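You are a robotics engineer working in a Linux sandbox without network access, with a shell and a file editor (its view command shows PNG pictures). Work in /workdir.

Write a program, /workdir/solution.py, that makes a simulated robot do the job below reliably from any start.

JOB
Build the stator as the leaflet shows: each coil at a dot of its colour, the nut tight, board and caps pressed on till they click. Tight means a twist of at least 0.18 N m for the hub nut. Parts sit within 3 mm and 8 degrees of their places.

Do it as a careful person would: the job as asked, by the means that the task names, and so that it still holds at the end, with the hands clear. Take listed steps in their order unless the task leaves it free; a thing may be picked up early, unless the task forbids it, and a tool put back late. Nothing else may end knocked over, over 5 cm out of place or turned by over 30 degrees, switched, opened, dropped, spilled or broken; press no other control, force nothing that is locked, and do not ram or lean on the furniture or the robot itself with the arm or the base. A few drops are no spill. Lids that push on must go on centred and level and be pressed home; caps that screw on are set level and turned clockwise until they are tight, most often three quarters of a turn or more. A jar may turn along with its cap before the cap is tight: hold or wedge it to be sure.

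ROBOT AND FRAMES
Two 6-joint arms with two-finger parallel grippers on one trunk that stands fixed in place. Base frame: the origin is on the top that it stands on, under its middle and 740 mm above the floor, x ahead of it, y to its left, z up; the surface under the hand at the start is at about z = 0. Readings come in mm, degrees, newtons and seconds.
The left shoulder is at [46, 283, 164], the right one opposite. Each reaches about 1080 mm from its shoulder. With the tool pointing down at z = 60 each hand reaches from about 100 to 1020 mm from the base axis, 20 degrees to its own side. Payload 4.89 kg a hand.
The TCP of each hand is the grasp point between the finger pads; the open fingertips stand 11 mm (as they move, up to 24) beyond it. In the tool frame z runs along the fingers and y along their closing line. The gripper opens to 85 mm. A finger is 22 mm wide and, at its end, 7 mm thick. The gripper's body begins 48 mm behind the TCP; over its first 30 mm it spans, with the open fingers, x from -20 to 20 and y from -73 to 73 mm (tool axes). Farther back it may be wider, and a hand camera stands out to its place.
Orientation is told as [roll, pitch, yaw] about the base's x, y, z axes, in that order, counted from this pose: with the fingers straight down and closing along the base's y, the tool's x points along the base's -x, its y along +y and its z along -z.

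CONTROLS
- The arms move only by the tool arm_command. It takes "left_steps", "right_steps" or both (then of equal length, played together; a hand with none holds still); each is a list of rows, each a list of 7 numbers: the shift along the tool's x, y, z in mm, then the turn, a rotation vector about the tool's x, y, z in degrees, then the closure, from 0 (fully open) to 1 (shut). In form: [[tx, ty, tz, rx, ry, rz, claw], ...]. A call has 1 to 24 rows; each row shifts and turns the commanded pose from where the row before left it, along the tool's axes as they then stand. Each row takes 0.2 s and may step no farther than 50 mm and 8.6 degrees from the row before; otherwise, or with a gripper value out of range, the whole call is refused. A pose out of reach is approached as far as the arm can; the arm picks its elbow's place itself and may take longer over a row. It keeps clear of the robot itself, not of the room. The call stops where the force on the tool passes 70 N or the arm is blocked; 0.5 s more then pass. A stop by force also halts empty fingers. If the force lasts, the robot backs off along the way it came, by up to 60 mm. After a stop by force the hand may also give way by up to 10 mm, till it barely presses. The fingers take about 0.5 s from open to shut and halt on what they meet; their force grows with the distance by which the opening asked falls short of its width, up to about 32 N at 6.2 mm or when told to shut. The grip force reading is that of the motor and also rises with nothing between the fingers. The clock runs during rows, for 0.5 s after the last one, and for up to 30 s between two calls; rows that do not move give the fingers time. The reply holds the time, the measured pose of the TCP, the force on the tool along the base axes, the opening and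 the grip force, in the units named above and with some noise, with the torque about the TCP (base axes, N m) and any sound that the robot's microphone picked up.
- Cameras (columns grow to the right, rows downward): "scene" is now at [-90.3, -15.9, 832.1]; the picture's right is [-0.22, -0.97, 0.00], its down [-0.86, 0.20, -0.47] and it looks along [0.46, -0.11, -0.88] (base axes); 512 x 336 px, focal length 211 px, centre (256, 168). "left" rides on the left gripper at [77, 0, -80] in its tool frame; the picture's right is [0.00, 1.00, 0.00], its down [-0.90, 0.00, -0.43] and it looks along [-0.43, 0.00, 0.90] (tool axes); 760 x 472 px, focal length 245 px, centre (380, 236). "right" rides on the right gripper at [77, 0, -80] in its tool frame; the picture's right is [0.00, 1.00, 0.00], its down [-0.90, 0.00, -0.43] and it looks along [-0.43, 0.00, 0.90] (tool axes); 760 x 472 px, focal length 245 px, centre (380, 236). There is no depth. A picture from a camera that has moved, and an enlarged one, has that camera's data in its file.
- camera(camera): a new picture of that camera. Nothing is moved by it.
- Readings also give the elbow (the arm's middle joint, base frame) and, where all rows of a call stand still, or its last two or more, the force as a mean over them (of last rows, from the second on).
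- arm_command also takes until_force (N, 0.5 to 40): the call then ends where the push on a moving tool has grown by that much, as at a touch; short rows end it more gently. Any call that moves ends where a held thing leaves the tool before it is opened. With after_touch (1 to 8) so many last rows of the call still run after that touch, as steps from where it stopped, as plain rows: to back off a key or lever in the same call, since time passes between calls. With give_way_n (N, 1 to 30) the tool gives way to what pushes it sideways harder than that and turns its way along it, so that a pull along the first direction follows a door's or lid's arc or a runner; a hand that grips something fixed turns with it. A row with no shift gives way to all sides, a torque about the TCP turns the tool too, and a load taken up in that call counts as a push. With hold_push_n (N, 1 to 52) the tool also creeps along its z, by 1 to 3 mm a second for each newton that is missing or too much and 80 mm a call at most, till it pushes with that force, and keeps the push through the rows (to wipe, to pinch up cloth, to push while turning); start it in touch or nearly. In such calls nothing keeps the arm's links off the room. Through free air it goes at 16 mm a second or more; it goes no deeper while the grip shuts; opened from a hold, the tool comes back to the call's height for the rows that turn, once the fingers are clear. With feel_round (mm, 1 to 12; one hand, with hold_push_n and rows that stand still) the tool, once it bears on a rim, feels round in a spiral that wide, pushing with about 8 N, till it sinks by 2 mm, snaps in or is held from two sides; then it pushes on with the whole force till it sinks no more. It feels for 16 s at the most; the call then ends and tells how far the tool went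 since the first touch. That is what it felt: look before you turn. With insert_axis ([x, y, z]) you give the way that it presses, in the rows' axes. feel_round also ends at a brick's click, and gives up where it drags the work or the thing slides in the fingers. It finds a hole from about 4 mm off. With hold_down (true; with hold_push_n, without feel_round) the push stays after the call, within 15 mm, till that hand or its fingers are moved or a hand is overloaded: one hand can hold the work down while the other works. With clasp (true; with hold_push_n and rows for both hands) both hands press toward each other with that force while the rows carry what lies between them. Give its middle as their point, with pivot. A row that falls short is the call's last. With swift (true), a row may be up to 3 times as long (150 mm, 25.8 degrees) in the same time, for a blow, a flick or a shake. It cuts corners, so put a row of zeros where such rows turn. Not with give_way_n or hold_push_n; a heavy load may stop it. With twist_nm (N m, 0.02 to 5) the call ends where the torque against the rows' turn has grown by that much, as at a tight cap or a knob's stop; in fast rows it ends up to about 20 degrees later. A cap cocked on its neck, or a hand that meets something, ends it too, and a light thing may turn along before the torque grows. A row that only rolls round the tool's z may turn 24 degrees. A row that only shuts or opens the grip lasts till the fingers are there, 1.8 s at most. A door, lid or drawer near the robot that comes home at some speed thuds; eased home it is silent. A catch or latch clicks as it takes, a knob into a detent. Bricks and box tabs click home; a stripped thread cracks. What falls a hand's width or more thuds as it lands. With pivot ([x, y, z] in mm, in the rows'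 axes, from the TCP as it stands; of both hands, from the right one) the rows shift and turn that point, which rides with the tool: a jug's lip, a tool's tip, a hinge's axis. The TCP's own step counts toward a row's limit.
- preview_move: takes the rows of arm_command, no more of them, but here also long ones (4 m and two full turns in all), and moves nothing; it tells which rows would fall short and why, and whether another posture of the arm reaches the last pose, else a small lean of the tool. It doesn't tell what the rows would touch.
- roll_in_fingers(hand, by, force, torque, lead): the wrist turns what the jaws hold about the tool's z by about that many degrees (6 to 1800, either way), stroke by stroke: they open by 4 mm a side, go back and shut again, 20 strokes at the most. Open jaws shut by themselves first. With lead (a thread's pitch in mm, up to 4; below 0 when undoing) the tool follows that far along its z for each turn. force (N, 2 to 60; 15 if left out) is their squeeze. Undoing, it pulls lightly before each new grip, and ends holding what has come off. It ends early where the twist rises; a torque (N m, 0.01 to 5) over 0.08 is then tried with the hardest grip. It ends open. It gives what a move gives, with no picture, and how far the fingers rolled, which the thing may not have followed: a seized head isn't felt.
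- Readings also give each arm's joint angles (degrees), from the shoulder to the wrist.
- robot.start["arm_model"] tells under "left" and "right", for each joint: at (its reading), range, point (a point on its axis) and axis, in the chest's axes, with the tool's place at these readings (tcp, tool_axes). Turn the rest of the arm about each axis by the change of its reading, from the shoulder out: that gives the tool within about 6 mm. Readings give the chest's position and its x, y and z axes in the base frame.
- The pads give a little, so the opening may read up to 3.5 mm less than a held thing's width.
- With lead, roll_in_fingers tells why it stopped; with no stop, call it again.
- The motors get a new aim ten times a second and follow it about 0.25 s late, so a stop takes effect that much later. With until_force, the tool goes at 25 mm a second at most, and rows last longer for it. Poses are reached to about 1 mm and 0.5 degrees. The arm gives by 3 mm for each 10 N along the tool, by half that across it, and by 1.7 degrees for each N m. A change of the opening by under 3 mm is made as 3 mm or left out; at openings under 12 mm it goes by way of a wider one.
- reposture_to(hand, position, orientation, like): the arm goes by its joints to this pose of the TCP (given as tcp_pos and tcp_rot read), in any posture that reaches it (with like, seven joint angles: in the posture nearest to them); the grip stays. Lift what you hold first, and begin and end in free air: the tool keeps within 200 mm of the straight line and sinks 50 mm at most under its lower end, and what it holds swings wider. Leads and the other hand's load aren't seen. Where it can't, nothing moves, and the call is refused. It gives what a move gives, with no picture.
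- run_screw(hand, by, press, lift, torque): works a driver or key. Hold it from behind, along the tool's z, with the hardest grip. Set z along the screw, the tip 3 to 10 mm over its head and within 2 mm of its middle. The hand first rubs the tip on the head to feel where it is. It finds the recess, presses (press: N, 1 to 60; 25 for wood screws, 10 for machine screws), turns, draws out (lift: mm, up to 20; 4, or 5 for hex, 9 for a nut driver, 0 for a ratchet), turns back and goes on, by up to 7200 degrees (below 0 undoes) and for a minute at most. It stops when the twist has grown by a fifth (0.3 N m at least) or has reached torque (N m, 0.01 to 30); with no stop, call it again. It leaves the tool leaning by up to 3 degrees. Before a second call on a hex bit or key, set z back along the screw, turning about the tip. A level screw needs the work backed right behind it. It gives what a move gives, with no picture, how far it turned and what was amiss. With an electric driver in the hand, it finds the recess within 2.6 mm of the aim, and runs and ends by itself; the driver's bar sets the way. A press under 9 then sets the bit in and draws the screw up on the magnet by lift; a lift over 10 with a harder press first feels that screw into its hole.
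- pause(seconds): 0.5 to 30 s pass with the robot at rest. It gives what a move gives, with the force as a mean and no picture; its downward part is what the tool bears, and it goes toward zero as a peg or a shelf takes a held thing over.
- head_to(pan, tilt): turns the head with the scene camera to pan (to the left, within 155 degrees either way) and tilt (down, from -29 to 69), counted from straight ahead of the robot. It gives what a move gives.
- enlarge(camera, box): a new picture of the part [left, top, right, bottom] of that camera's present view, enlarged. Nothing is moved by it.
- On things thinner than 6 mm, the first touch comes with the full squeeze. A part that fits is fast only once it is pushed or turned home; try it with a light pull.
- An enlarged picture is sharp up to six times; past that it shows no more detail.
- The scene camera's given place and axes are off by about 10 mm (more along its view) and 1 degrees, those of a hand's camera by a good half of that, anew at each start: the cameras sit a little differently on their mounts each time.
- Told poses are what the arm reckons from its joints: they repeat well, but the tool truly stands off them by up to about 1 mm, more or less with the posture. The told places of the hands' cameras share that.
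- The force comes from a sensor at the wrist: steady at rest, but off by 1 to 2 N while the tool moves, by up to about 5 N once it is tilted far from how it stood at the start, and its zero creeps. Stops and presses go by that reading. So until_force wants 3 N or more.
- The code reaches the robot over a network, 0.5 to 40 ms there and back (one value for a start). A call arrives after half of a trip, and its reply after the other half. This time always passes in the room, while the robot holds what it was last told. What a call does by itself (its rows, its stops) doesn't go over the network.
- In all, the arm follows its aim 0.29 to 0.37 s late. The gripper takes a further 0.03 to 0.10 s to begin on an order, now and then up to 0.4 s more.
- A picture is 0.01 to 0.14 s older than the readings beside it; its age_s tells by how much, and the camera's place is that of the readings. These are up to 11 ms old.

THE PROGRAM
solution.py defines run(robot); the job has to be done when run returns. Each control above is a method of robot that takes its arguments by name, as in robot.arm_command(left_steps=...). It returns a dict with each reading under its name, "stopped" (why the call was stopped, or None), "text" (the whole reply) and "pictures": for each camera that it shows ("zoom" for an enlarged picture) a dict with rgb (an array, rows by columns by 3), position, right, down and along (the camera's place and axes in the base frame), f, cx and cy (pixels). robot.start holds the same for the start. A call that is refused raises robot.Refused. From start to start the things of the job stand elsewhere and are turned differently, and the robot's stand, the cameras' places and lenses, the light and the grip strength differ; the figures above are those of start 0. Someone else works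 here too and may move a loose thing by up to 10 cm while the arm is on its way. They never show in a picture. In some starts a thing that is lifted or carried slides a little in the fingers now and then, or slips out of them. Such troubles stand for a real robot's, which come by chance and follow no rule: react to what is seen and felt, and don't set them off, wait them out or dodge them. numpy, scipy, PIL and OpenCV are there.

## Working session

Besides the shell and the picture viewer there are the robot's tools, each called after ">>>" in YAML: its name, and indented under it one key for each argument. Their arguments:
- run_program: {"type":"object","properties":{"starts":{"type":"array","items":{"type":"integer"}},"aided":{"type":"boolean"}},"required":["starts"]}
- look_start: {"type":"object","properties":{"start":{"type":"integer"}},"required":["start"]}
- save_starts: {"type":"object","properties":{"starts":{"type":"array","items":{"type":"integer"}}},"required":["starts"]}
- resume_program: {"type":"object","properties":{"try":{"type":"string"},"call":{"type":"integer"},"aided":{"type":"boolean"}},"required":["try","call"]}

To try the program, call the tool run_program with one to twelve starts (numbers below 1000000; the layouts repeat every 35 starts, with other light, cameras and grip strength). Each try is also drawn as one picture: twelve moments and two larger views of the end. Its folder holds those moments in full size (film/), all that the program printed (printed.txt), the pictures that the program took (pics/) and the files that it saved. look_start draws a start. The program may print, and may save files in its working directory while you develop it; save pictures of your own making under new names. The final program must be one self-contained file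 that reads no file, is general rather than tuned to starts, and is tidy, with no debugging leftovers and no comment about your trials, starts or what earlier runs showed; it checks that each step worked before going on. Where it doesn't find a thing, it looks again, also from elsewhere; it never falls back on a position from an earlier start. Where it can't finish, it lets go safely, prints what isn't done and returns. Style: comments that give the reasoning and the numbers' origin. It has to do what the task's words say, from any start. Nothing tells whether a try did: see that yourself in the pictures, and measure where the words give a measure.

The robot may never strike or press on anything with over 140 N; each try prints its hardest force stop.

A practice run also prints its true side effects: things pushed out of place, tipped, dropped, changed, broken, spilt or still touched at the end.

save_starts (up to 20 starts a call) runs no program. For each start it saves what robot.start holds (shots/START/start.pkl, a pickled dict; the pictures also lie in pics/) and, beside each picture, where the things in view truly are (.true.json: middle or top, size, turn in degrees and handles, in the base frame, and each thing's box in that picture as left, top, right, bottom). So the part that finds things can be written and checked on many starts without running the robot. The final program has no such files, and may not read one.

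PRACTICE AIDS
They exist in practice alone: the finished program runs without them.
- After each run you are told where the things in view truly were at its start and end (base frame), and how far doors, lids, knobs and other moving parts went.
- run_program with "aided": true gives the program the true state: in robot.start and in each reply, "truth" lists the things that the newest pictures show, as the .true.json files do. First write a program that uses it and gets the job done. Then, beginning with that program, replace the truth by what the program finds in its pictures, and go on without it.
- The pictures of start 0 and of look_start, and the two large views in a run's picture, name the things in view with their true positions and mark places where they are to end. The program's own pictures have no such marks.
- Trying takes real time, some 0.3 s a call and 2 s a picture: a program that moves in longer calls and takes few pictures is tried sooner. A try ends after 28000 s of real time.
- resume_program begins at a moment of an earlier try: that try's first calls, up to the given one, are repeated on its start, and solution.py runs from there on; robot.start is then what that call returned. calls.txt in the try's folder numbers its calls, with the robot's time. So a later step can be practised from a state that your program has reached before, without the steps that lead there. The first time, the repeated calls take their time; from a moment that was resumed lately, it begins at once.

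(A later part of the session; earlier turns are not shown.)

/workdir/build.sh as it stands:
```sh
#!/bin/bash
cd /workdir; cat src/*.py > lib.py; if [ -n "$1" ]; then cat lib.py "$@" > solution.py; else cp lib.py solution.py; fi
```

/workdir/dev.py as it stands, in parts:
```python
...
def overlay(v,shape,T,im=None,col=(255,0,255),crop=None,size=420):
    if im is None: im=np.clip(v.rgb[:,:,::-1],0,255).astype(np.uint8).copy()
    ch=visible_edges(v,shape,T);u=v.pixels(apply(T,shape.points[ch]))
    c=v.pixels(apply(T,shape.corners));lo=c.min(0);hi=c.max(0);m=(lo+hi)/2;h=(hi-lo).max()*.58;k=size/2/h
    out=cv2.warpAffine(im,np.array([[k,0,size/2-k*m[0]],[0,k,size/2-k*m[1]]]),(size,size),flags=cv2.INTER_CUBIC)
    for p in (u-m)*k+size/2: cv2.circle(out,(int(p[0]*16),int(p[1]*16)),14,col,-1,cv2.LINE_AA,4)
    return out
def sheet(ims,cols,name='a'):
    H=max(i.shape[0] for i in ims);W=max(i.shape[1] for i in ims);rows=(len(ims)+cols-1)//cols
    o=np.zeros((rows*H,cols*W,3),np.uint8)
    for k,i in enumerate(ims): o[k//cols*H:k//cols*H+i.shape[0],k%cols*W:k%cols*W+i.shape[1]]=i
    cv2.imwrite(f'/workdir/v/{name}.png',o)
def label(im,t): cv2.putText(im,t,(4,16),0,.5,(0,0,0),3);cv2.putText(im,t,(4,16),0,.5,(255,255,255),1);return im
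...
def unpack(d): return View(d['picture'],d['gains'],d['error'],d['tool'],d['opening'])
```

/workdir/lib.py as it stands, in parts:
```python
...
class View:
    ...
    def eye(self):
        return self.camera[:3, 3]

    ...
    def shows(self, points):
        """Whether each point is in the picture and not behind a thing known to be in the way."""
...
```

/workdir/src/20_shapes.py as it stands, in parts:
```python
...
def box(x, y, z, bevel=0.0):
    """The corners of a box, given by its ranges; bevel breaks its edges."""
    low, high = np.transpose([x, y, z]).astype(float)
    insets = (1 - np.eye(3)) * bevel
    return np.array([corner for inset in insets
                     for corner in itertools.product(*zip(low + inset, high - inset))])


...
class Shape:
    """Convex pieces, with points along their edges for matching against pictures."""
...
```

```bash
cd /workdir && cat src/40_body.py src/50_room.py
```

```text
# ---------------------------------------------------------------------------------------------
# The robot's body
# ---------------------------------------------------------------------------------------------

SIDES = {"left": 1, "right": -1}
UPPER_ARM, FOREARM, WRIST_OFFSET, WRIST, HAND = 425, 392, 134, 100, 242     # from arm_model
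# arm_model's ranges less a few degrees, and less the stretched elbow and the straight wrist,
# where the joints could not follow the rows.
JOINT_RANGES = np.array([(-167, 167), (-92, 109), (15, 161), (-63, 270), (25, 155), (-171, 171)])

# The links as capsules, sized to where preview_move says that the robot would meet itself:
# base, shoulder, upper arm, elbow, forearm, three wrist links, camera, box, knuckles, fingers.
LINK_RADII = np.array([62, 63, 60, 61, 40, 54, 49, 39, 13, 21, 16, 12, 12])
HAND_LINKS = np.array([[(0, 0, -262), (0, 0, -110)], [(50, 0, -115), (87, 0, -100)],
                       [(-42, 0, -95), (-42, 0, -112)], [(0, -61, -70), (0, 61, -70)],
                       [(0, 67, -40), (0, 47, 0)], [(0, -67, -40), (0, -47, 0)]])
OWN_PAIRS = np.array([(outer, inner) for outer in range(5, 13) for inner in range(3)]
                     + [(outer, 4) for outer in range(8, 13)]).T
LINK_MARGIN = 22                        # what the robot itself keeps between two links
MAST = np.array([[(-4, 0, 105), (-186, 0, 800)], [(0, 0, 0), (0, 0, 5)]])      # pole and base
MAST_RADII = np.array([22, 63])


def shoulder(side):
    return np.array([60, 420 * side, 164.0])


def arm_plane(side, bearing):
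    """The level directions along and across the plane that an arm bends in."""
    ahead = np.column_stack([np.cos(bearing), np.sin(bearing), np.zeros_like(bearing)])
    return ahead, side * np.cross(ahead, Z)


def forward(side, joints):
    """For rows of six joint angles: the tool's poses and the two ends of each link."""
    q = np.radians(np.atleast_2d(joints)).T[:, :, None]
    ahead, across = arm_plane(side, -side * q[0, :, 0])

    def leaning(angle):
        return ahead * np.sin(angle) + Z * np.cos(angle)

    root = shoulder(side) + 0 * ahead
    elbow = root + UPPER_ARM * leaning(q[1])
    first = elbow + FOREARM * leaning(q[1] + q[2])
    second = first + WRIST_OFFSET * across
    swivel = leaning(q[1] + q[2] - q[3] + np.pi / 2)
    z = across * np.cos(q[4]) + leaning(q[1] + q[2] - q[3] + np.pi) * np.sin(q[4])
    x = -swivel * np.cos(q[5]) + side * np.cross(z, swivel) * np.sin(q[5])
    poses = np.tile(np.eye(4), (len(x), 1, 1))
    poses[:, :3] = np.stack([x, np.cross(z, x), z, second + WRIST * swivel + HAND * z], 2)
    arm = [(root * [1, 1, 0], root + 20 * Z), (root + 38 * across, root + 149 * across),
           (root + 138 * across, elbow + 138 * across), (elbow + 7 * across, elbow + 159 * across),
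           (elbow + 7 * across, first + 7 * across), (first - 13 * across, first + 127 * across),
           (second - 10 * swivel, second + 110 * swivel)]
    hand = carry(poses, HAND_LINKS.reshape(-1, 3)).reshape(len(x), *HAND_LINKS.shape)
    return poses, np.concatenate([np.transpose(arm, (2, 0, 1, 3)), hand], 1)


def backward(side, poses):
    """The joint angles for tool poses, in the posture that the arms start in (elbow up, wrist
    unflipped); NaN where there are none."""
    poses = np.reshape(poses, (-1, 4, 4))
    x, z = poses[:, :3, 0], poses[:, :3, 2]
    wrist = poses[:, :3, 3] - HAND * z - shoulder(side)
    with np.errstate(invalid="ignore"):
        bearing = (np.arctan2(wrist[:, 1], wrist[:, 0])
                   + side * np.arcsin(WRIST_OFFSET / np.hypot(wrist[:, 0], wrist[:, 1])))
        ahead, across = arm_plane(side, bearing)
        lean = np.arctan2((z * ahead).sum(1), z[:, 2]) - np.pi / 2
        swivel = ahead * np.sin(lean)[:, None] + Z * np.cos(lean)[:, None]
        out, up = ((wrist - WRIST * swivel) * ahead).sum(1), (wrist - WRIST * swivel)[:, 2]
        bend = np.arccos((out ** 2 + up ** 2 - UPPER_ARM ** 2 - FOREARM ** 2)
                         / (2 * UPPER_ARM * FOREARM))
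        lift = np.arctan2(out, up) - np.arctan2(FOREARM * np.sin(bend),
                                                UPPER_ARM + FOREARM * np.cos(bend))
        joints = np.column_stack([
            -side * bearing, lift, bend, lift + bend + np.pi / 2 - lean,
            np.arccos((z * across).sum(1)),
            np.arctan2(side * (x * np.cross(z, swivel)).sum(1), -(x * swivel).sum(1))])
        lowest = JOINT_RANGES.mean(1) - 180
        return (np.degrees(joints) - lowest) % 360 + lowest


def carry(poses, points):
    """The same points under each of many poses."""
    return points @ poses[:, :3, :3].transpose(0, 2, 1) + poses[:, None, :3, 3]


def segment_gaps(first, second):
    """The distances between line segments, each given by its two ends."""
    def dot(a, b):
        return np.einsum("...i,...i->...", a, b)

    u, v = first[..., 1, :] - first[..., 0, :], second[..., 1, :] - second[..., 0, :]
    w = first[..., 0, :] - second[..., 0, :]
    uu, uv, vv, uw, vw = dot(u, u), dot(u, v), dot(v, v), dot(u, w), dot(v, w)
    s = np.clip((uv * vw - vv * uw) / (uu * vv - uv * uv + 1e-6), 0, 1)
    t = np.clip((uv * s + vw) / vv, 0, 1)
    s = np.clip((uv * t - uw) / uu, 0, 1)
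    return np.linalg.norm(w + s[..., None] * u - t[..., None] * v, axis=-1)


def body_clearance(side, joints, links, other_links):
    """For each posture, the room left between the arm and the rest of the robot; below 0 the
    robot would not go there."""
    outer, inner = OWN_PAIRS
    own = (segment_gaps(links[:, outer], links[:, inner])
           - LINK_RADII[outer] - LINK_RADII[inner] - LINK_MARGIN)
    fixed = np.concatenate([MAST, other_links])
    radii = np.r_[MAST_RADII, LINK_RADII + LINK_MARGIN]
    rest = segment_gaps(links[:, 1:, None], fixed) - LINK_RADII[1:, None] - radii
    # Over its own shoulder, the smallest step of the wrist would swing the arm round.
    ahead = arm_plane(side, np.radians(-side * joints[:, 0]))[0]
    out = ((links[:, 7, 0] - shoulder(side)) * ahead).sum(1)
    allowed = ((joints >= JOINT_RANGES[:, 0]) & (joints <= JOINT_RANGES[:, 1])).all(1) & (out > 80)
    return np.where(allowed, np.minimum(own.min(1), rest.min((1, 2))), -np.inf)


@functools.lru_cache
def hand_points(opening):
    """Points on the edges of fingers, knuckles, palm, camera and the box opposite to it."""
    blocks = [box(*ranges) * [1, side, 1] for ranges in finger_boxes(opening) for side in (1, -1)]
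    fingers = Shape([("hand", block) for block in blocks]).points[::3]
    body = Shape([("hand", box((-20, 20), (-73, 73), (-80, -48))),
                  ("hand", lathe([(38, -130), (38, -76)], sides=8)),
                  ("hand", box((58, 104), (-24, 24), (-122, -74))),
                  ("hand", box((-58, -30), (-22, 22), (-124, -80)))]).points[::8]
    return np.vstack([fingers, body])


# ---------------------------------------------------------------------------------------------
# The room, as a map of heights, and ways through it
# ---------------------------------------------------------------------------------------------

MAP_CELL, MAP_CORNER, MAP_SIZE = 1.5, np.array([-800, -1200]), (1320, 1600)
UNKNOWN = 300           # taken as the height of all unseen; the leaflet, at 265, is the tallest
HEADROOM = 15           # kept under hand and load while travelling


def map_cells(points, cell=MAP_CELL):
    return (np.asarray(points)[..., :2] - MAP_CORNER) / cell


def map_values(image, points):
    """The values of a map, of any cell size, under the points."""
    cells = map_cells(points, MAP_CELL * MAP_SIZE[0] / len(image)).astype(int)
    return image[np.clip(cells[..., 0], 0, image.shape[0] - 1),
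                 np.clip(cells[..., 1], 0, image.shape[1] - 1)]


def paint(heights, corners):
    """Raises the map under a convex piece to that piece's top."""
    cells = np.clip(map_cells(corners).astype(np.int32), 0, np.subtract(MAP_SIZE, 1))
    low, high = cells.min(0), cells.max(0) + 1
    patch = heights[low[0]:high[0], low[1]:high[1]]
    outline = cv2.convexHull((cells - low)[:, ::-1].astype(np.int32))
    np.maximum(patch, cv2.fillConvexPoly(np.zeros_like(patch), outline, round(corners[:, 2].max())),
               out=patch)


def disc(radius):
    return cv2.getStructuringElement(cv2.MORPH_ELLIPSE, (2 * radius + 1, 2 * radius + 1))


class Terrain:
    """The ground with things on it. The maps differ in how far the things are widened: by 1.5 mm
    for the fingers at work, 6 for comfort, 18 for travelling and 72 for the axes of the links."""

    def __init__(self, ground, things):
        heights = ground.copy()
        for shape, pose in things:
            for corners in shape.pieces:
                paint(heights, apply(pose, corners))
        self.tight = cv2.dilate(heights, disc(1))
        coarse = cv2.dilate(heights, np.ones((4, 4), np.uint8), anchor=(0, 0))[::4, ::4].copy()
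        self.roomy, self.wide, self.widest = (cv2.dilate(coarse, disc(size)) for size in (1, 3, 12))

    @staticmethod
    def headroom(heights, points):
        """The least height of each set of points above a map."""
        return (points[..., 2] - map_values(heights, points)).min(-1)

    def link_headroom(self, links):
        ends = links[:, 2:7, :, None]
        spines = ends[:, :, 0] + np.linspace(0, 1, 7)[:, None] * (ends[:, :, 1] - ends[:, :, 0])
        return (self.headroom(self.widest, spines) - LINK_RADII[2:7]).min(1)


class Space:
    """Where one arm can be, with what it holds, while the other stands still."""

    def __init__(self, side, terrain, other_links, outline, loaded=False):
        self.side, self.terrain, self.other_links = side, terrain, other_links
        self.outline, self.loaded = outline, loaded

    def clearance(self, joints):
        """The room between the arm and the robot's body or, for its links, the terrain."""
        reached = np.isfinite(joints).all(1)
        links = forward(self.side, joints[reached])[1]
        room = np.full(len(joints), -np.inf)
        room[reached] = np.minimum(body_clearance(self.side, joints[reached], links, self.other_links),
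                                   self.terrain.link_headroom(links) + 10)
        return room

    def headroom(self, poses):
        return self.terrain.headroom(self.terrain.wide, carry(poses, self.outline))

    def lifts(self, poses):
        """How far each pose must go straight up before the hand may travel sideways."""
        return np.maximum(HEADROOM + 2 - self.headroom(poses), 0)

    def column_clearance(self, poses):
        """The least clearance at each pose and on the way up from it."""
        lifts, room = self.lifts(poses), np.full(len(poses), np.inf)
        for share in (0, 0.5, 1):
            raised = poses.copy()
            raised[:, 2, 3] += share * lifts
            room = np.minimum(room, self.clearance(backward(self.side, raised)))
        return room

    def free(self, joints, margin):
        poses = forward(self.side, joints)[0]
        allowed = (self.clearance(joints) >= margin) & (self.headroom(poses) >= HEADROOM)
        if self.loaded:                 # a part that slips out should land where it can be fetched
            allowed &= map_values(self.terrain.wide, poses[:, :3, 3]) < UNKNOWN
        return allowed

    def route(self, start, end):
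        """Joint angles for the corners of a free way between two poses, or None. It is the
        shortest way through a set of stops whose legs all prove free; the set grows at need."""
        weights = np.array([1, 1, 1, 0.5, 0.5, 0.25])    # the wrist joints move least of the arm
        stops = backward(self.side, [shift(Z * lift) @ pose for lift in (0, 25, 70, 150, 280)
                                     for pose in (start, end)])
        margin = min(20, self.clearance(stops[:2]).min() - 1)
        if not np.isfinite(margin):
            return None
        usable = np.isfinite(stops).all(1)
        usable[2:][usable[2:]] = self.free(stops[2:][usable[2:]], margin)
        stops, verdicts, dice = stops[usable], {}, np.random.default_rng(0)

        def leg_is_free(leg):
            if leg not in verdicts:
                a, b = stops[list(leg)]
                count = int(np.abs((b - a) * weights).sum() / 1.2) + 3
                verdicts[leg] = self.free(np.linspace(a, b, count)[1:-1], margin).all()
            return verdicts[leg]

        for spread in (10, 20, 30, 40, 50, 50):
            lengths = np.linalg.norm((stops[:, None] - stops) * weights, axis=2) + 3
            while True:
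                for (a, b), is_free in verdicts.items():
                    if not is_free:
                        lengths[a, b] = lengths[b, a] = 0
                before = csgraph.dijkstra(lengths, indices=1, return_predecessors=True)[1]
                if before[0] < 0:
                    break
                way = [0]
                while way[-1] != 1:
                    way.append(before[way[-1]])
                if all(leg_is_free(tuple(sorted(leg))) for leg in zip(way, way[1:])):
                    return stops[way]
            mixes = stops[0] + dice.uniform(0, 1, (120, 6)) * (stops[1] - stops[0])
            noise = dice.normal(0, spread, mixes.shape)
            noise[:, 3] = noise[:, 1] + noise[:, 2] + noise[:, 3] / 2       # keeps the tool down
            stops = np.vstack([stops, (mixes + noise)[self.free(mixes + noise, margin)][:30]])
        return None
```

```bash
cd /workdir && cat src/60_arm.py src/70_workplace.py x_survey.py t3.py dev.py
```

```text
# ---------------------------------------------------------------------------------------------
# One arm with its gripper and camera
# ---------------------------------------------------------------------------------------------

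FULL_OPENING = 85
CAMERA_PLACE = np.array([76.0, 0, -80])         # in the tool's frame
ROW_SHIFT, ROW_TURN = 40, 7.5                   # a little under the limits of a row


class Slipped(Trouble):
    """The held part has left the fingers."""


def straight(start, end, step=ROW_SHIFT):
    """Evenly spaced poses from start (left out) to end."""
    six = difference(start, end)
    count = int(np.ceil(max(np.linalg.norm(six[:3]) / step, np.linalg.norm(six[3:]) / ROW_TURN, 1)))
    return [start @ nudge(six * (k + 1) / count) for k in range(count)]


class Arm:
    """Rows add to the pose last commanded, not to the pose reached, so that pose is kept as aim.
    The arm may end up to 1 mm short of its aim, but only along the way that it last went."""

    def __init__(self, robot, name):
        self.robot, self.name, self.side = robot, name, SIDES[name]
        self.read(robot.start)
        self.aim, self.opening_asked = self.pose, FULL_OPENING
        self.first_picture = robot.start["pictures"][name]
        self.gains = white_balance(self.first_picture["rgb"])
        self.mount = inverse(self.pose) @ told_camera(self.first_picture)
        self.camera_error = np.eye(4)           # the true camera in the frame of the told one
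        self.hold = None

    def read(self, reply):
        angles = Rotation.from_euler("xyz", reply[f"{self.name}_tcp_rot"], degrees=True)
        self.pose = make_pose(angles.as_matrix(), reply[f"{self.name}_tcp_pos"]) @ DOWN
        self.opening = reply[f"{self.name}_gripper_width"]
        self.force = np.array(reply[f"{self.name}_contact_force"], float)
        self.joints = np.delete(reply[f"{self.name}_joint angles"], 2)      # a fixed place-holder

    @property
    def links(self):
        return forward(self.side, self.joints)[1][0]

    def call(self, control, **arguments):
        try:
            reply = getattr(self.robot, control)(**arguments)
        except self.robot.Refused as refusal:
            raise Trouble(f"{control} was refused: {refusal}") from refusal
        self.read(reply)
        return reply

    def follow(self, poses, **options):
        """Plays one row for each pose. Gives the last reply, which tells of a stop."""
        claw = float(np.clip(1 - self.opening_asked / FULL_OPENING, 0, 1))
        for first in range(0, len(poses), 24):
            chunk = [self.aim] + poses[first:first + 24]
            rows = [[*difference(a, b).tolist(), claw] for a, b in zip(chunk, chunk[1:])]
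            reply = self.call("arm_command", **{f"{self.name}_steps": rows}, **options)
            self.aim = chunk[-1]
            distance, angle = apart(self.pose, self.aim)
            astray = distance > 6 or angle > 3
            if reply["stopped"] or astray:
                self.aim = self.pose
            if self.hold and self.opening < self.hold.grip.width - 4.5:
                raise Slipped(f"the {self.hold.part.name} has left the fingers")
            if reply["stopped"]:
                break
            if astray and not options:
                raise Trouble(f"the {self.name} arm ended {distance:.0f} mm short of its aim")
        return reply

    def move(self, poses):
        """Goes through free air; two still rows let the arm settle for a picture."""
        reply = self.follow(poses + poses[-1:] * 2)
        if reply["stopped"]:
            raise Trouble(f"the {self.name} arm was stopped: {reply['stopped']}")

    def rise(self, height, step=12):
        """After a move straight up or down, the pose read is the aim, to 0.15 mm sideways."""
        self.move(straight(self.aim, shift(Z * height) @ self.aim, step))
        self.aim = self.pose

    def settle_on(self, goal):
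        """Comes onto a nearby pose from just above, till it is met to 0.25 mm sideways."""
        for _ in range(3):
            over = shift(Z * 4) @ goal
            self.move(straight(self.aim, over, 12) + [over, goal])
            self.aim = self.pose
            if np.linalg.norm((self.pose - goal)[:2, 3]) < 0.25 and apart(self.pose, goal)[1] < 0.3:
                return

    def lower(self, z, step, force=5):
        """Goes straight down to height z, or till it touches. Tells whether it touched."""
        goal = shift(Z * (z - self.aim[2, 3])) @ self.aim
        return bool(self.follow(straight(self.aim, goal, step), until_force=force)["stopped"])

    def set_opening(self, opening):
        self.opening_asked = opening
        return self.follow([self.aim] * 2)

    def travel(self, goal, space):
        """Goes straight up till it is clear of things, across by a free way, and straight down."""
        ends = np.array([self.aim, goal])
        start, end = (shift(Z * lift) @ pose for lift, pose in zip(space.lifts(ends), ends))
        corners = space.route(start, end)
        if corners is None:
            raise Trouble(f"the {self.name} arm has no free way to {goal[:3, 3].round()}")
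        # The arm follows 0.3 s late and would cut corners, so it stands still at each of them.
        poses = straight(self.aim, start, 15) + [start]
        for a, b in zip(corners, corners[1:]):
            fine = forward(self.side, np.linspace(a, b, 21))[0]
            pace = np.max([apart(*pair) for pair in zip(fine, fine[1:])], axis=0) * 20
            count = int(np.ceil(max(pace[0] / ROW_SHIFT, pace[1] / ROW_TURN, np.abs(b - a).max() / 8, 1)))
            leg = list(forward(self.side, np.linspace(a, b, count + 1)[1:])[0])
            poses += leg + leg[-1:] * 2
        self.move(poses + straight(end, goal, 20))

    def look(self, target=None, size=None):
        """A picture that spans size mm, top to bottom, around a target; else the whole view."""
        if target is None:
            picture = self.robot.camera(camera=self.name)["pictures"][self.name]
        else:
            wide = self.first_picture
            height, width = wide["rgb"].shape[:2]
            x, y, z = apply(inverse(self.pose @ self.mount @ self.camera_error), target)
            share = np.clip(wide["f"] * size / z / height, 1 / 6, 1)    # sharp up to six times
            half = np.array([width, height]) * share / 2
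            centre = np.clip(np.array([x, y]) * wide["f"] / z + [wide["cx"], wide["cy"]],
                             half, [width, height] - half)
            frame = np.r_[centre - half, centre + half].round().astype(int).tolist()
            picture = self.robot.enlarge(camera=self.name, box=frame)["pictures"]["zoom"]
        return View(picture, self.gains, self.camera_error, self.pose, self.opening)


# ---------------------------------------------------------------------------------------------
# The workplace: what is known of it, and moving and looking in it
# ---------------------------------------------------------------------------------------------

# The idle arm points back and outward, hand 420 mm up: its shoulder then leaves the most room.
PARKED = np.array([-150.0, -10, 88, 78, 90, 0])
SIGHT = unit(np.array([-0.12, 0, 1]))   # in the tool's frame: a line of sight clear of the fingers


class Workplace:
    def __init__(self, robot):
        self.robot = robot
        self.arms = [Arm(robot, name) for name in SIDES]
        self.ground = np.full(MAP_SIZE, UNKNOWN, np.int16)
        self.hub = self.leaflet = self.bare = None
        self.fixtures = [(MAST_FOOT, np.eye(4))]
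        self.parts = []
        for side in SIDES.values():
            self.lower_ground(shoulder(side), 290)

    def lower_ground(self, place, radius):
        """Notes that nothing there is taller than a coil in its tray."""
        cv2.circle(self.ground, map_cells(place)[::-1].astype(int), int(radius / MAP_CELL), 55, -1)

    def terrain(self, without=None):
        things = [(part.kind.shape, part.pose) for part in self.parts
                  if part is not without and part.pose is not None]
        return Terrain(self.ground, self.fixtures + things)

    def space(self, arm, terrain, opening=FULL_OPENING, hold=None, other_links=None):
        """The room of an arm, by default with the other one parked."""
        outline = hand_points(round(opening))[::3]
        if hold:
            outline = np.vstack([outline, apply(hold.pose, hold.part.kind.shape.points[::8])])
        if other_links is None:
            other_links = forward(-arm.side, PARKED)[1][0]
        return Space(arm.side, terrain, other_links, outline, loaded=bool(hold))

    def is_parked(self, arm):
        return np.abs(arm.joints - PARKED).max() < 3

    def park(self, arm):
        other = self.arms[arm is self.arms[0]]
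        if not self.is_parked(arm):
            arm.travel(forward(arm.side, PARKED)[0][0],
                       self.space(arm, self.terrain(), arm.opening, other_links=other.links))

    def go(self, arm, goal):
        self.park(self.arms[arm is self.arms[0]])
        opening = arm.opening if arm.hold else arm.opening_asked
        arm.travel(goal, self.space(arm, self.terrain(), opening, arm.hold))

    def effort(self, arm, poses, space):
        """What it costs to take the tool to each pose: 1 for each 100 degrees of the joints, 1 for
        each 10 mm that the clearance is under 25 mm; infinite where it cannot go."""
        room = space.column_clearance(poses)
        swing = np.abs(backward(arm.side, poses) - arm.joints) @ [1, 1, 1, 0.5, 0.5, 0.3] / 100
        return np.where(room > 3, swing + np.maximum(25 - room, 0) / 10, np.inf)

    def viewpoints(self, target, distance, arms):
        """(arm, pose) for looks at a place from about that distance, the easiest first."""
        terrain, options = self.terrain(), []
        stances = list(itertools.product((0, -20, 20, -40), range(0, 360, 30)))
        axes = [turn(Z * yaw) @ turn(Y * lean) @ DOWN for lean, yaw in stances]
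        poses = np.array([shift(target) @ each @ shift(-CAMERA_PLACE - SIGHT * distance) for each in axes])
        for arm in arms:
            space = self.space(arm, terrain)
            poses = np.array([shift(Z * lift) @ pose for lift, pose in zip(space.lifts(poses), poses)])
            for (lean, _), pose, cost in zip(stances, poses, self.effort(arm, poses, space)):
                if np.isfinite(cost):
                    sight = np.array([apply(pose, CAMERA_PLACE), target])
                    own = forward(arm.side, backward(arm.side, pose))[1][0, :5]
                    gaps = segment_gaps(sight, np.concatenate([own, space.other_links, MAST]))
                    gap = (gaps - np.r_[LINK_RADII[:5], LINK_RADII, MAST_RADII]).min()
                    rise = abs(np.linalg.norm(sight[0] - sight[1]) / distance - 1)
                    options.append((cost + abs(lean) / 15 + 6 * rise + max(30 - gap, 0) / 6, arm, pose))
        return [option[1:] for option in sorted(options, key=lambda option: option[0])]

    def go_and_look(self, target, distance, size, arms=None, skip=0):
        """Takes a hand to a viewpoint, leaving out the first few, and gives its picture."""
        for arm, pose in self.viewpoints(target, distance, arms or self.arms)[skip:skip + 3]:
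            try:
                self.go(arm, pose)
            except Trouble as trouble:
                print(trouble)
                continue
            return arm, arm.look(target, size)
        raise Trouble(f"no hand can look at {np.round(target)}")

    def find_hub(self):
        """The head's picture tells where to look; a hand's camera must then see the twelve dots."""
        head = self.robot.start["pictures"]["scene"]
        view = View(head, white_balance(head["rgb"]))
        guess = guess_hub(view, view.on_level(view.centre, 50), 450)
        for skip, around in enumerate([None, (350, 0), (350, 300), (350, -300), (150, 0)]):
            if around is not None:
                target = np.array([*around, 0.0])
                guess = guess_hub(self.go_and_look(target, 500, 800)[1], target, 300)
            view = self.go_and_look(guess[:3, 3] + 73 * Z, 350, 220, skip=skip)[1]
            ring = find_dots(view, guess, 45, range(0, 180, 5))
            if ring is not None:
                return shift([*ring[:2, 3], 0]) @ turn(Z * heading(ring[:3, 0]))
        raise Trouble("the hub was not found")

    def calibrate_camera(self, arm):
        """Turns the hand over the hub, low and high by turns. Gives the close and wide pictures."""
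        over = shift(self.hub[:3, 3])
        poses = np.array([over @ shift(Z * 155) @ turn(Z * yaw) @ DOWN for yaw in range(0, 360, 15)])
        poses = poses[self.space(arm, self.terrain()).column_clearance(poses) > 10]
        if len(poses) < 6:
            raise Trouble(f"the {arm.name} hand cannot work over the hub")
        poses = poses[np.argsort(backward(arm.side, poses)[:, 5])]
        close, wide, rings = [], [], []
        for number, index in enumerate(np.linspace(0, len(poses) - 1, 5).round().astype(int)):
            self.go(arm, shift(Z * 150 * (number % 2)) @ poses[index])
            view = arm.look(over[:3, 3] + 73 * Z, 120)
            ring = find_dots(view, self.hub, 20, (-3, 0, 3))
            if ring is not None:
                close.append(view)
                rings.append(ring)
            if number % 2:
                wide.append(arm.look())
        if len(rings) < 4:
            raise Trouble(f"the {arm.name} camera does not show the hub's dots")
        arm.camera_error, hub, miss = calibrate(close, rings)
        print(arm.name, difference(np.eye(4), arm.camera_error), hub[:2, 3], heading(hub[:3, 0]), miss)
        if miss > 0.4:
            raise Trouble(f"the {arm.name} camera's pictures of the hub disagree by {miss:.1f} mm")
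        for view in close + wide:
            view.camera = view.told @ arm.camera_error
        self.hub = hub
        return close, wide

    def set_up(self):
        """Finds the fixed things and calibrates the cameras."""
        self.hub = self.find_hub()
        self.lower_ground(self.hub[:3, 3], 180)         # the leaflet is farther off than this
        self.fixtures.append((HUB, self.hub))
        close, wide = [], []
        for arm in sorted(self.arms, key=self.is_parked):
            more = self.calibrate_camera(arm)
            close, wide = close + more[0], wide + more[1]
        self.hub = face_key(close, self.hub)
        self.leaflet, score = find_leaflet(wide, self.hub)
        print("leaflet", self.leaflet[:2, 3], heading(self.leaflet[:3, 0]), score, "key", heading(self.hub[:3, 0]))
        self.fixtures[1:] = [(HUB, self.hub), (LEAFLET, self.leaflet)]
        return wide

    def survey_views(self, skip=0):
        """Pictures of the whole work area: 1300 mm along the bench and from its front to the rail."""
        views = []
        busy = min(self.arms, key=self.is_parked)
        columns = sorted((-480, -160, 160, 480), key=lambda y: np.linalg.norm(
            apply(self.leaflet, [0, y, 0]) - shoulder(busy.side)))
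        for number, y in enumerate(columns):
            for x in (-380, -140, 100)[::(-1) ** number]:
                if x < 0 or abs(y) > LEAFLET_HALF:
                    try:
                        views.append(self.go_and_look(apply(self.leaflet, [x, y, 0]), 440, 400, skip=skip)[1])
                    except Trouble as trouble:
                        print(trouble)
        return views


import pickle,time
_vi=View.__init__
def _init(self,picture,*a,**k):
    _vi(self,picture,*a,**k);self.raw=(picture,a,k)
View.__init__=_init
def pack(v): return dict(picture=v.raw[0],gains=v.raw[1][0],error=inverse(v.told)@v.camera,tool=v.tool,opening=v.raw[1][3] if len(v.raw[1])>3 else None)
def run(robot):
    np.set_printoptions(suppress=True,precision=2)
    t=time.time();w=Workplace(robot)
    wide=w.set_up();print('t',time.time()-t)
    views=w.survey_views();print('t',time.time()-t,len(views))
    pickle.dump(dict(hub=w.hub,leaflet=w.leaflet,wide=[pack(v) for v in wide],views=[pack(v) for v in views]),open('survey.pkl','wb'))
from dev import *
import sys
def truth(s):
    th={}
    for c in ('scene','left','right'):
        for t in json.load(open(f'shots/{s}/pics/000_{c}.true.json'))['things']: th[(t['name'],tuple(t['centre']))]=t
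    return th
for run in sys.argv[1:]:
    S=pickle.load(open(f'runs/{run}/survey.pkl','rb'));vs=[unpack(d) for d in S['views']];th=truth(int(run.split('start')[1]))
    fixed=[(HUB,S['hub']),(LEAFLET,S['leaflet']),(MAST_FOOT,np.eye(4))]
    for kind in KINDS:
        t=time.time();out=[]
        for i,v in enumerate(vs):
            for p in likely_places(v,kind,v.on_level([380,236],0),380):
                if apply(inverse(S['leaflet']),p)[0]>RAIL or any(sh.cast(T,v.eye,p[None])[1][0]<1 for sh,T in fixed): continue
                out.append((*recognise(v,kind,p,4*(kind.count>1),kind.downs[:1+2*('cap' in kind.name)]),i))
        out.sort(key=lambda o:-o[0]);acc=[]
        for o in out:
            if all(np.linalg.norm(o[1][:2,3]-a[1][:2,3])>20 for a in acc): acc.append(o)
        for o in acc[:kind.count]: fixed.append((kind.shape,o[1]))
        print(kind.name,len(out),f'{time.time()-t:.1f}s',' | '.join(f'{o[1][0,3]:.0f},{o[1][1,3]:.0f},{o[1][2,3]:.0f} {heading(o[1][:3,0 if abs(o[1][2,2])>.5 else 2]):.0f} {o[2]:.2f} {o[3]:.2f}' for o in acc[:kind.count+1]))
    sheet([label(cv2.resize(np.clip(v.rgb[:,:,::-1],0,255).astype(np.uint8),None,fx=.5,fy=.5),str(i)) for i,v in enumerate(vs)],4)
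from lib import *
import pickle,json,glob,time
np.set_printoptions(suppress=True,linewidth=160,precision=2)
def overlay(v,shape,T,im=None,col=(255,0,255),crop=None,size=420):
    if im is None: im=np.clip(v.rgb[:,:,::-1],0,255).astype(np.uint8).copy()
    ch=visible_edges(v,shape,T);u=v.pixels(apply(T,shape.points[ch]))
    c=v.pixels(apply(T,shape.corners));lo=c.min(0);hi=c.max(0);m=(lo+hi)/2;h=(hi-lo).max()*.58;k=size/2/h
    out=cv2.warpAffine(im,np.array([[k,0,size/2-k*m[0]],[0,k,size/2-k*m[1]]]),(size,size),flags=cv2.INTER_CUBIC)
    for p in (u-m)*k+size/2: cv2.circle(out,(int(p[0]*16),int(p[1]*16)),14,col,-1,cv2.LINE_AA,4)
    return out
def sheet(ims,cols,name='a'):
    H=max(i.shape[0] for i in ims);W=max(i.shape[1] for i in ims);rows=(len(ims)+cols-1)//cols
    o=np.zeros((rows*H,cols*W,3),np.uint8)
    for k,i in enumerate(ims): o[k//cols*H:k//cols*H+i.shape[0],k%cols*W:k%cols*W+i.shape[1]]=i
    cv2.imwrite(f'/workdir/v/{name}.png',o)
def label(im,t): cv2.putText(im,t,(4,16),0,.5,(0,0,0),3);cv2.putText(im,t,(4,16),0,.5,(255,255,255),1);return im
def old_view(run,name,w=85):
    p=pickle.load(open(f'/workdir/runs/{run}/saved.pkl','rb'))[name]
    return View(p,np.ones(3,np.float32),np.load('/workdir/e0.npy'),make_pose(p['R'],p['tcp']),w)
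def load_pic(path):
    j=json.load(open(path[:-4]+'.json'));p={k:np.array(v) if isinstance(v,list) else v for k,v in j.items()}
    p['rgb']=cv2.imread(path)[:,:,::-1].copy();return p
MOUNT=shift([76,0,-79.7])@turn([0,-25.5,0])@turn(Z*90)
def unpack(d): return View(d['picture'],d['gains'],d['error'],d['tool'],d['opening'])
```

```bash
cd /workdir; ls runs | tail -20; ls shots/0 shots/0/pics
```

```text
002_start1
004_start0
005_start0
006_start0
007_start0
008_start1
009_start0
010_start0
011_start0
012_start0
013_start0
014_start0
015_start0
016_start1
016_start10
016_start14
016_start18
016_start32
016_start34
shots/0:
pics
start.pkl

shots/0/pics:
000_left.json
000_left.png
000_left.true.json
000_right.json
000_right.png
000_right.true.json
000_scene.json
000_scene.png
000_scene.true.json
```

View /workdir/start0/pics/000_scene.png

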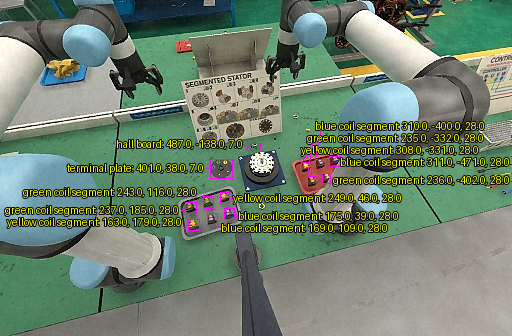

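```bash
cd /workdir && cat tab.py; python tab.py 2>&1 | head -60; python -c "
import json
j=json.load(open('shots/0/pics/000_scene.true.json'))
for t in j['things']: print(t)
"
```

```text
import json,glob,pickle
for s in range(37):
    th={}
    for c in ('scene','left','right'):
        for t in json.load(open(f'shots/{s}/pics/000_{c}.true.json'))['things']:
            th[(t['name'],tuple(t['centre']))]=t
    d=pickle.load(open(f'shots/{s}/start.pkl','rb'))
    o=[]
    n=0
    for (nm,c),t in sorted(th.items()):
        if 'coil' in nm: n+=1; continue
        o.append(f"{nm.replace(' terminal cap','').replace('terminal ','').replace('hall ','').replace('hub ','').replace('brass ','')}({c[0]:.0f},{c[1]:.0f}{',T%d'%t['tilt'] if t['tilt'] else ''})")
    print(s,n,' '.join(o))
names={}
for f in glob.glob('shots/*/pics/*.true.json'):
    for t in json.load(open(f))['things']:
        names.setdefault(t['name'],set()).add((tuple(t['size']),t['tilt'],tuple(t['foot_top_z']),tuple(k for k in t if k not in('name','centre','size','yaw','tilt','foot_top_z','box'))))
for k,v in names.items(): print(k,v)
0 11 blue(390,-359,T90) green(508,-251) board(487,-138) plate(401,38) yellow(519,-428,T90)
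1 12 spacer(-91,210) board(-53,-377) nut(41,289) plate(47,-255)
2 12 spacer(351,-537) board(495,252) plate(422,109) yellow(424,-367,T90)
3 12 spacer(490,-305) board(459,371) plate(446,163) yellow(366,-165,T90)
4 12 green(416,-266,T90) board(513,240) plate(478,139) yellow(421,-336,T90)
5 12 spacer(481,-128) board(500,57) plate(527,267) yellow(529,-193,T90)
6 12 spacer(486,31) board(498,262) plate(483,138) yellow(488,-314,T90)
7 12 spacer(490,-1) board(530,327) plate(483,198) yellow(409,-232,T90)
8 12 green(430,-191,T90) board(401,219) plate(416,99) yellow(477,-282,T90)
9 11 spacer(442,186) green(486,-28,T90) board(420,232) plate(516,409) yellow(479,-197,T90)
10 12 board(-53,-253) segment tray(232,-223) stator hub(150,40) plate(16,-147)
11 12 spacer(563,-417) board(443,243) plate(480,45) yellow(388,-398,T90)
12 11 spacer(472,-334) green(461,-137,T90) board(514,320) plate(449,150) yellow(430,-284,T90)
13 12 spacer(485,-171) board(566,150) plate(424,54) yellow(504,-263,T90)
14 12 board(84,-300) plate(44,-154)
15 12 spacer(413,-324) board(518,166) plate(445,12) yellow(462,-392,T90)
16 12 spacer(358,-546) board(410,242) plate(449,95) yellow(453,-375)
17 12 spacer(126,-228) board(454,255) plate(480,149) yellow(501,-171,T90)
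18 12 spacer(329,-472) board(473,328) plate(469,221) yellow(464,-341,T90)
19 12 green(457,-214,T90) board(401,109) plate(498,-100) yellow(474,-427,T90)
20 12 spacer(514,61) board(422,361) plate(487,253) yellow(443,-205,T90)
21 12 spacer(517,-360) board(508,101) plate(542,206) yellow(505,-161,T90)
22 12 spacer(207,-95) board(475,296) plate(462,170) yellow(506,-189,T90)
23 12 spacer(520,-233) board(391,250) plate(407,94) yellow(392,-379,T90)
24 12 spacer(216,-44) board(442,293) plate(488,199) yellow(407,-314,T90)
25 12 green(518,-168,T90) board(500,213) plate(447,29) yellow(428,-353,T90)
26 12 green(454,-194,T90) board(462,286) plate(414,75) yellow(465,-397,T90)
27 12 spacer(521,-88) board(503,158) plate(397,111) yellow(559,-373,T90)
28 12 green(455,80,T90) board(420,225) plate(517,321) yellow(426,-134,T90)
29 12 spacer(550,12) board(414,333) plate(485,184) yellow(443,-199,T90)
30 12 spacer(494,56) board(443,289) plate(481,172) yellow(476,-371,T90)
31 12 spacer(498,-172) board(440,54) plate(469,234) yellow(465,-359,T90)
32 12 spacer(151,377) board(-58,-320) plate(28,-154) yellow(150,218,T90)
33 12 spacer(476,-8) board(609,199) plate(467,131) yellow(501,-245,T90)
34 10 blue(482,-418,T90) spacer(471,-358) green(447,-280) board(415,128) plate(470,29) yellow(470,-543,T90)
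35 11 blue(390,-359,T90) green(508,-251) board(487,-138) plate(401,38) yellow(519,-428,T90)
36 11 spacer(-91,210) board(-53,-377) segment tray(265,-314) plate(47,-255)
yellow coil segment {((36.0, 36.0, 48.0), 0, (4.0, 52.0), ())}
green coil segment {((36.0, 36.0, 48.0), 0, (4.0, 52.0), ())}
blue coil segment {((36.0, 36.0, 48.0), 0, (4.0, 52.0), ())}
terminal plate {((100.0, 100.0, 14.0), 0, (0.0, 14.0), ())}
brass spacer {((23.0, 23.0, 12.0), 0, (0.0, 12.0), ())}
hall board {((20.0, 54.0, 15.0), 0, (0.0, 15.0), ())}
yellow terminal cap {((13.0, 13.0, 21.0), 0, (0.0, 21.0), ()), ((13.0, 13.0, 21.0), 90, (0.0, 13.0), ())}
green terminal cap {((13.0, 13.0, 21.0), 0, (0.0, 21.0), ()), ((13.0, 13.0, 21.0), 90, (0.0, 13.0), ())}
blue terminal cap {((13.0, 13.0, 21.0), 90, (0.0, 13.0), ())}
segment tray {((230.0, 160.0, 18.0), 0, (0.0, 18.0), ())}
stator hub {((104.0, 104.0, 99.0), 0, (13.0, 112.0), ())}
hub nut {((25.0, 22.0, 11.0), 0, (0.0, 11.0), ())}
{'name': 'yellow coil segment', 'centre': [163.0, 179.0, 28.0], 'size': [36.0, 36.0, 48.0], 'yaw': -178.0, 'tilt': 0, 'foot_top_z': [4.0, 52.0], 'box': [188, 219, 199, 230]}
{'name': 'yellow coil segment', 'centre': [308.0, -331.0, 28.0], 'size': [36.0, 36.0, 48.0], 'yaw': -177.0, 'tilt': 0, 'foot_top_z': [4.0, 52.0], 'box': [301, 162, 311, 173]}
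{'name': 'green coil segment', 'centre': [243.0, 116.0, 28.0], 'size': [36.0, 36.0, 48.0], 'yaw': -175.0, 'tilt': 0, 'foot_top_z': [4.0, 52.0], 'box': [203, 196, 213, 208]}
{'name': 'green coil segment', 'centre': [236.0, -402.0, 28.0], 'size': [36.0, 36.0, 48.0], 'yaw': 179.0, 'tilt': 0, 'foot_top_z': [4.0, 52.0], 'box': [322, 173, 330, 183]}
{'name': 'blue coil segment', 'centre': [175.0, 39.0, 28.0], 'size': [36.0, 36.0, 48.0], 'yaw': -172.0, 'tilt': 0, 'foot_top_z': [4.0, 52.0], 'box': [224, 208, 234, 219]}
{'name': 'blue coil segment', 'centre': [311.0, -471.0, 28.0], 'size': [36.0, 36.0, 48.0], 'yaw': -178.0, 'tilt': 0, 'foot_top_z': [4.0, 52.0], 'box': [329, 156, 340, 166]}
{'name': 'yellow coil segment', 'centre': [249.0, 46.0, 28.0], 'size': [36.0, 36.0, 48.0], 'yaw': -176.0, 'tilt': 0, 'foot_top_z': [4.0, 52.0], 'box': [220, 192, 229, 203]}
{'name': 'green coil segment', 'centre': [237.0, 185.0, 28.0], 'size': [36.0, 36.0, 48.0], 'yaw': -173.0, 'tilt': 0, 'foot_top_z': [4.0, 52.0], 'box': [185, 202, 196, 213]}
{'name': 'green coil segment', 'centre': [235.0, -332.0, 28.0], 'size': [36.0, 36.0, 48.0], 'yaw': -179.0, 'tilt': 0, 'foot_top_z': [4.0, 52.0], 'box': [307, 176, 317, 187]}
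{'name': 'blue coil segment', 'centre': [169.0, 109.0, 28.0], 'size': [36.0, 36.0, 48.0], 'yaw': -177.0, 'tilt': 0, 'foot_top_z': [4.0, 52.0], 'box': [207, 213, 217, 225]}
{'name': 'blue coil segment', 'centre': [310.0, -400.0, 28.0], 'size': [36.0, 36.0, 48.0], 'yaw': -176.0, 'tilt': 0, 'foot_top_z': [4.0, 52.0], 'box': [315, 159, 325, 169]}
{'name': 'terminal plate', 'centre': [401.0, 38.0, 7.0], 'size': [100.0, 100.0, 14.0], 'yaw': 14.0, 'tilt': 0, 'foot_top_z': [0.0, 14.0], 'box': [210, 159, 232, 178]}
{'name': 'hall board', 'centre': [487.0, -138.0, 7.0], 'size': [20.0, 54.0, 15.0], 'yaw': -28.0, 'tilt': 0, 'foot_top_z': [0.0, 15.0], 'box': [249, 143, 260, 149]}
{'name': 'yellow terminal cap', 'centre': [519.0, -428.0, 7.0], 'size': [13.0, 13.0, 21.0], 'yaw': 63.0, 'tilt': 90, 'foot_top_z': [0.0, 13.0]}
{'name': 'green terminal cap', 'centre': [508.0, -251.0, 11.0], 'size': [13.0, 13.0, 21.0], 'yaw': -66.0, 'tilt': 0, 'foot_top_z': [0.0, 21.0]}
{'name': 'blue terminal cap', 'centre': [390.0, -359.0, 7.0], 'size': [13.0, 13.0, 21.0], 'yaw': 99.0, 'tilt': 90, 'foot_top_z': [0.0, 13.0]}
```

```bash
cd /workdir && ./build.sh && cat > t4.py <<'EOF'
from dev import *
import sys
run=sys.argv[1]
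S=pickle.load(open(f'runs/{run}/survey.pkl','rb'));vs=[unpack(d) for d in S['views']]
sheet([label(cv2.resize(np.clip(v.rgb[:,:,::-1],0,255).astype(np.uint8),None,fx=.6,fy=.6),str(i)) for i,v in enumerate(vs)],4)
EOF
python t4.py 015_start0
```

```text
(no output)
```

View /workdir/v/a.png

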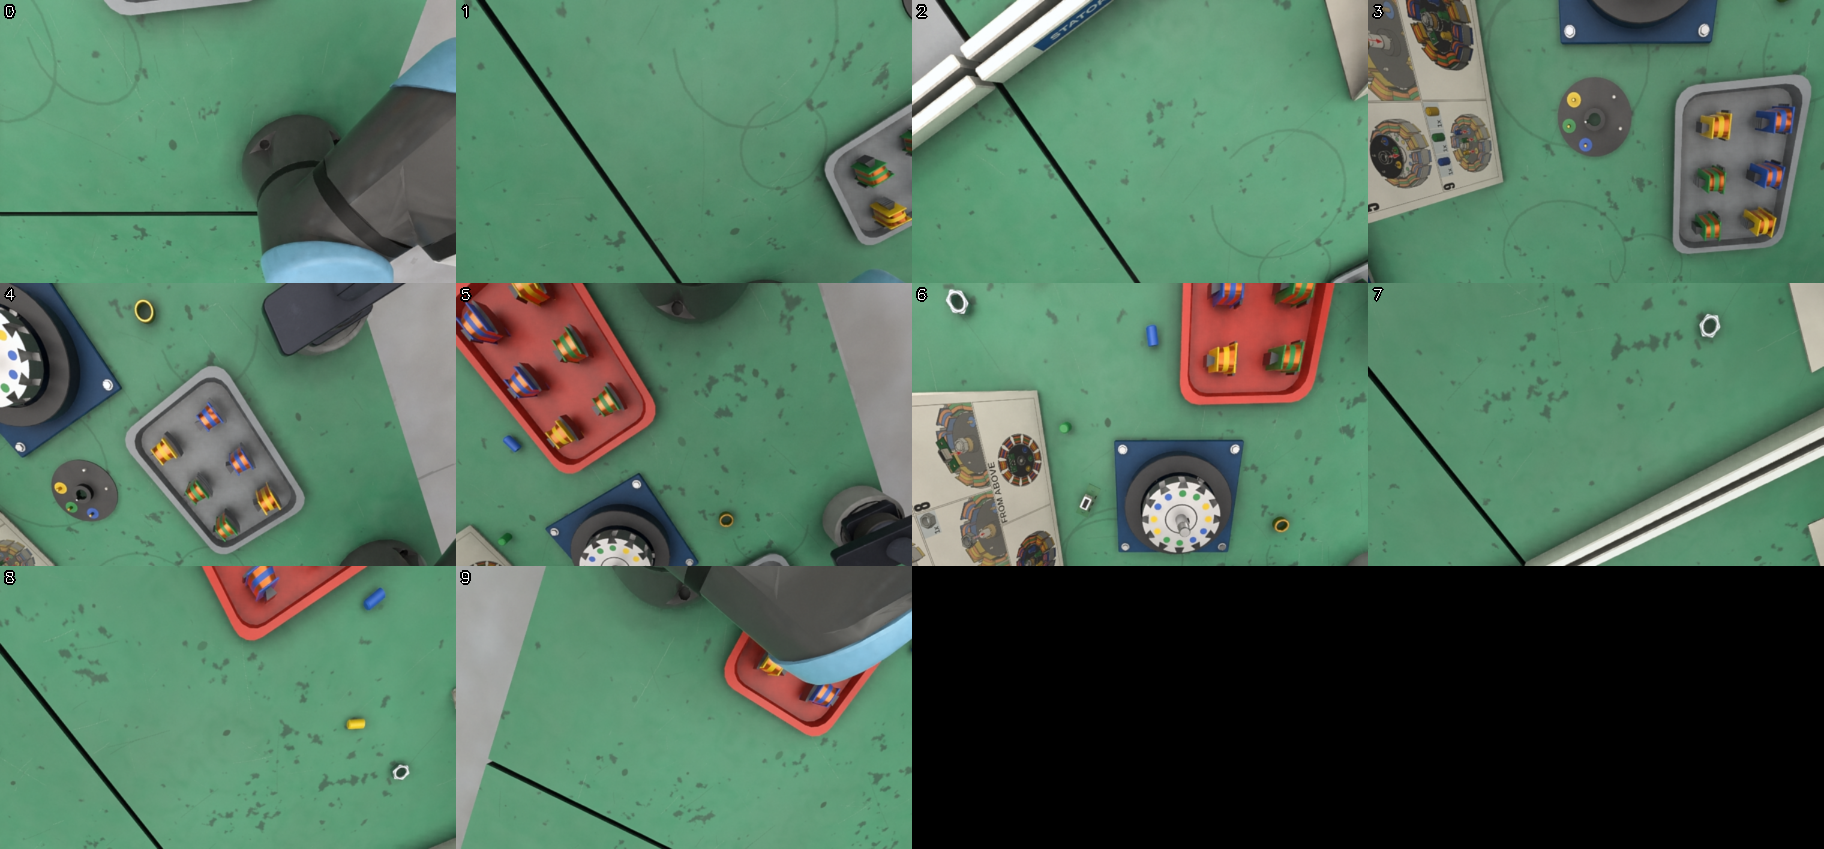

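```bash
cd /workdir && cat > t5.py <<'EOF'
from dev import *
import sys
ims=[]
FOOT=Shape([("mast", box((-125, 71), (-23, 23), (90, 111)))])
for run in ['016_start10','016_start32','016_start18','015_start0']:
    S=pickle.load(open(f'runs/{run}/survey.pkl','rb'));vs=[unpack(d) for d in S['views']+S['wide']]
    print(run,S['hub'][:2,3])
    for i,v in enumerate(vs):
        if v.shows(np.array([[71.,23,111],[71,-23,111]])).all() and v.focal>500:
            o=overlay(v,FOOT,np.eye(4),size=450);ims.append(label(o,f'{run} {i} {v.eye.round()}'))
print(len(ims));sheet(ims[:12],4)
EOF
python t5.py
```

```text
016_start10 [150.22  40.58]
016_start32 [150.65  40.89]
016_start18 [350.33 -39.83]
015_start0 [ 349.73 -139.89]
1
```

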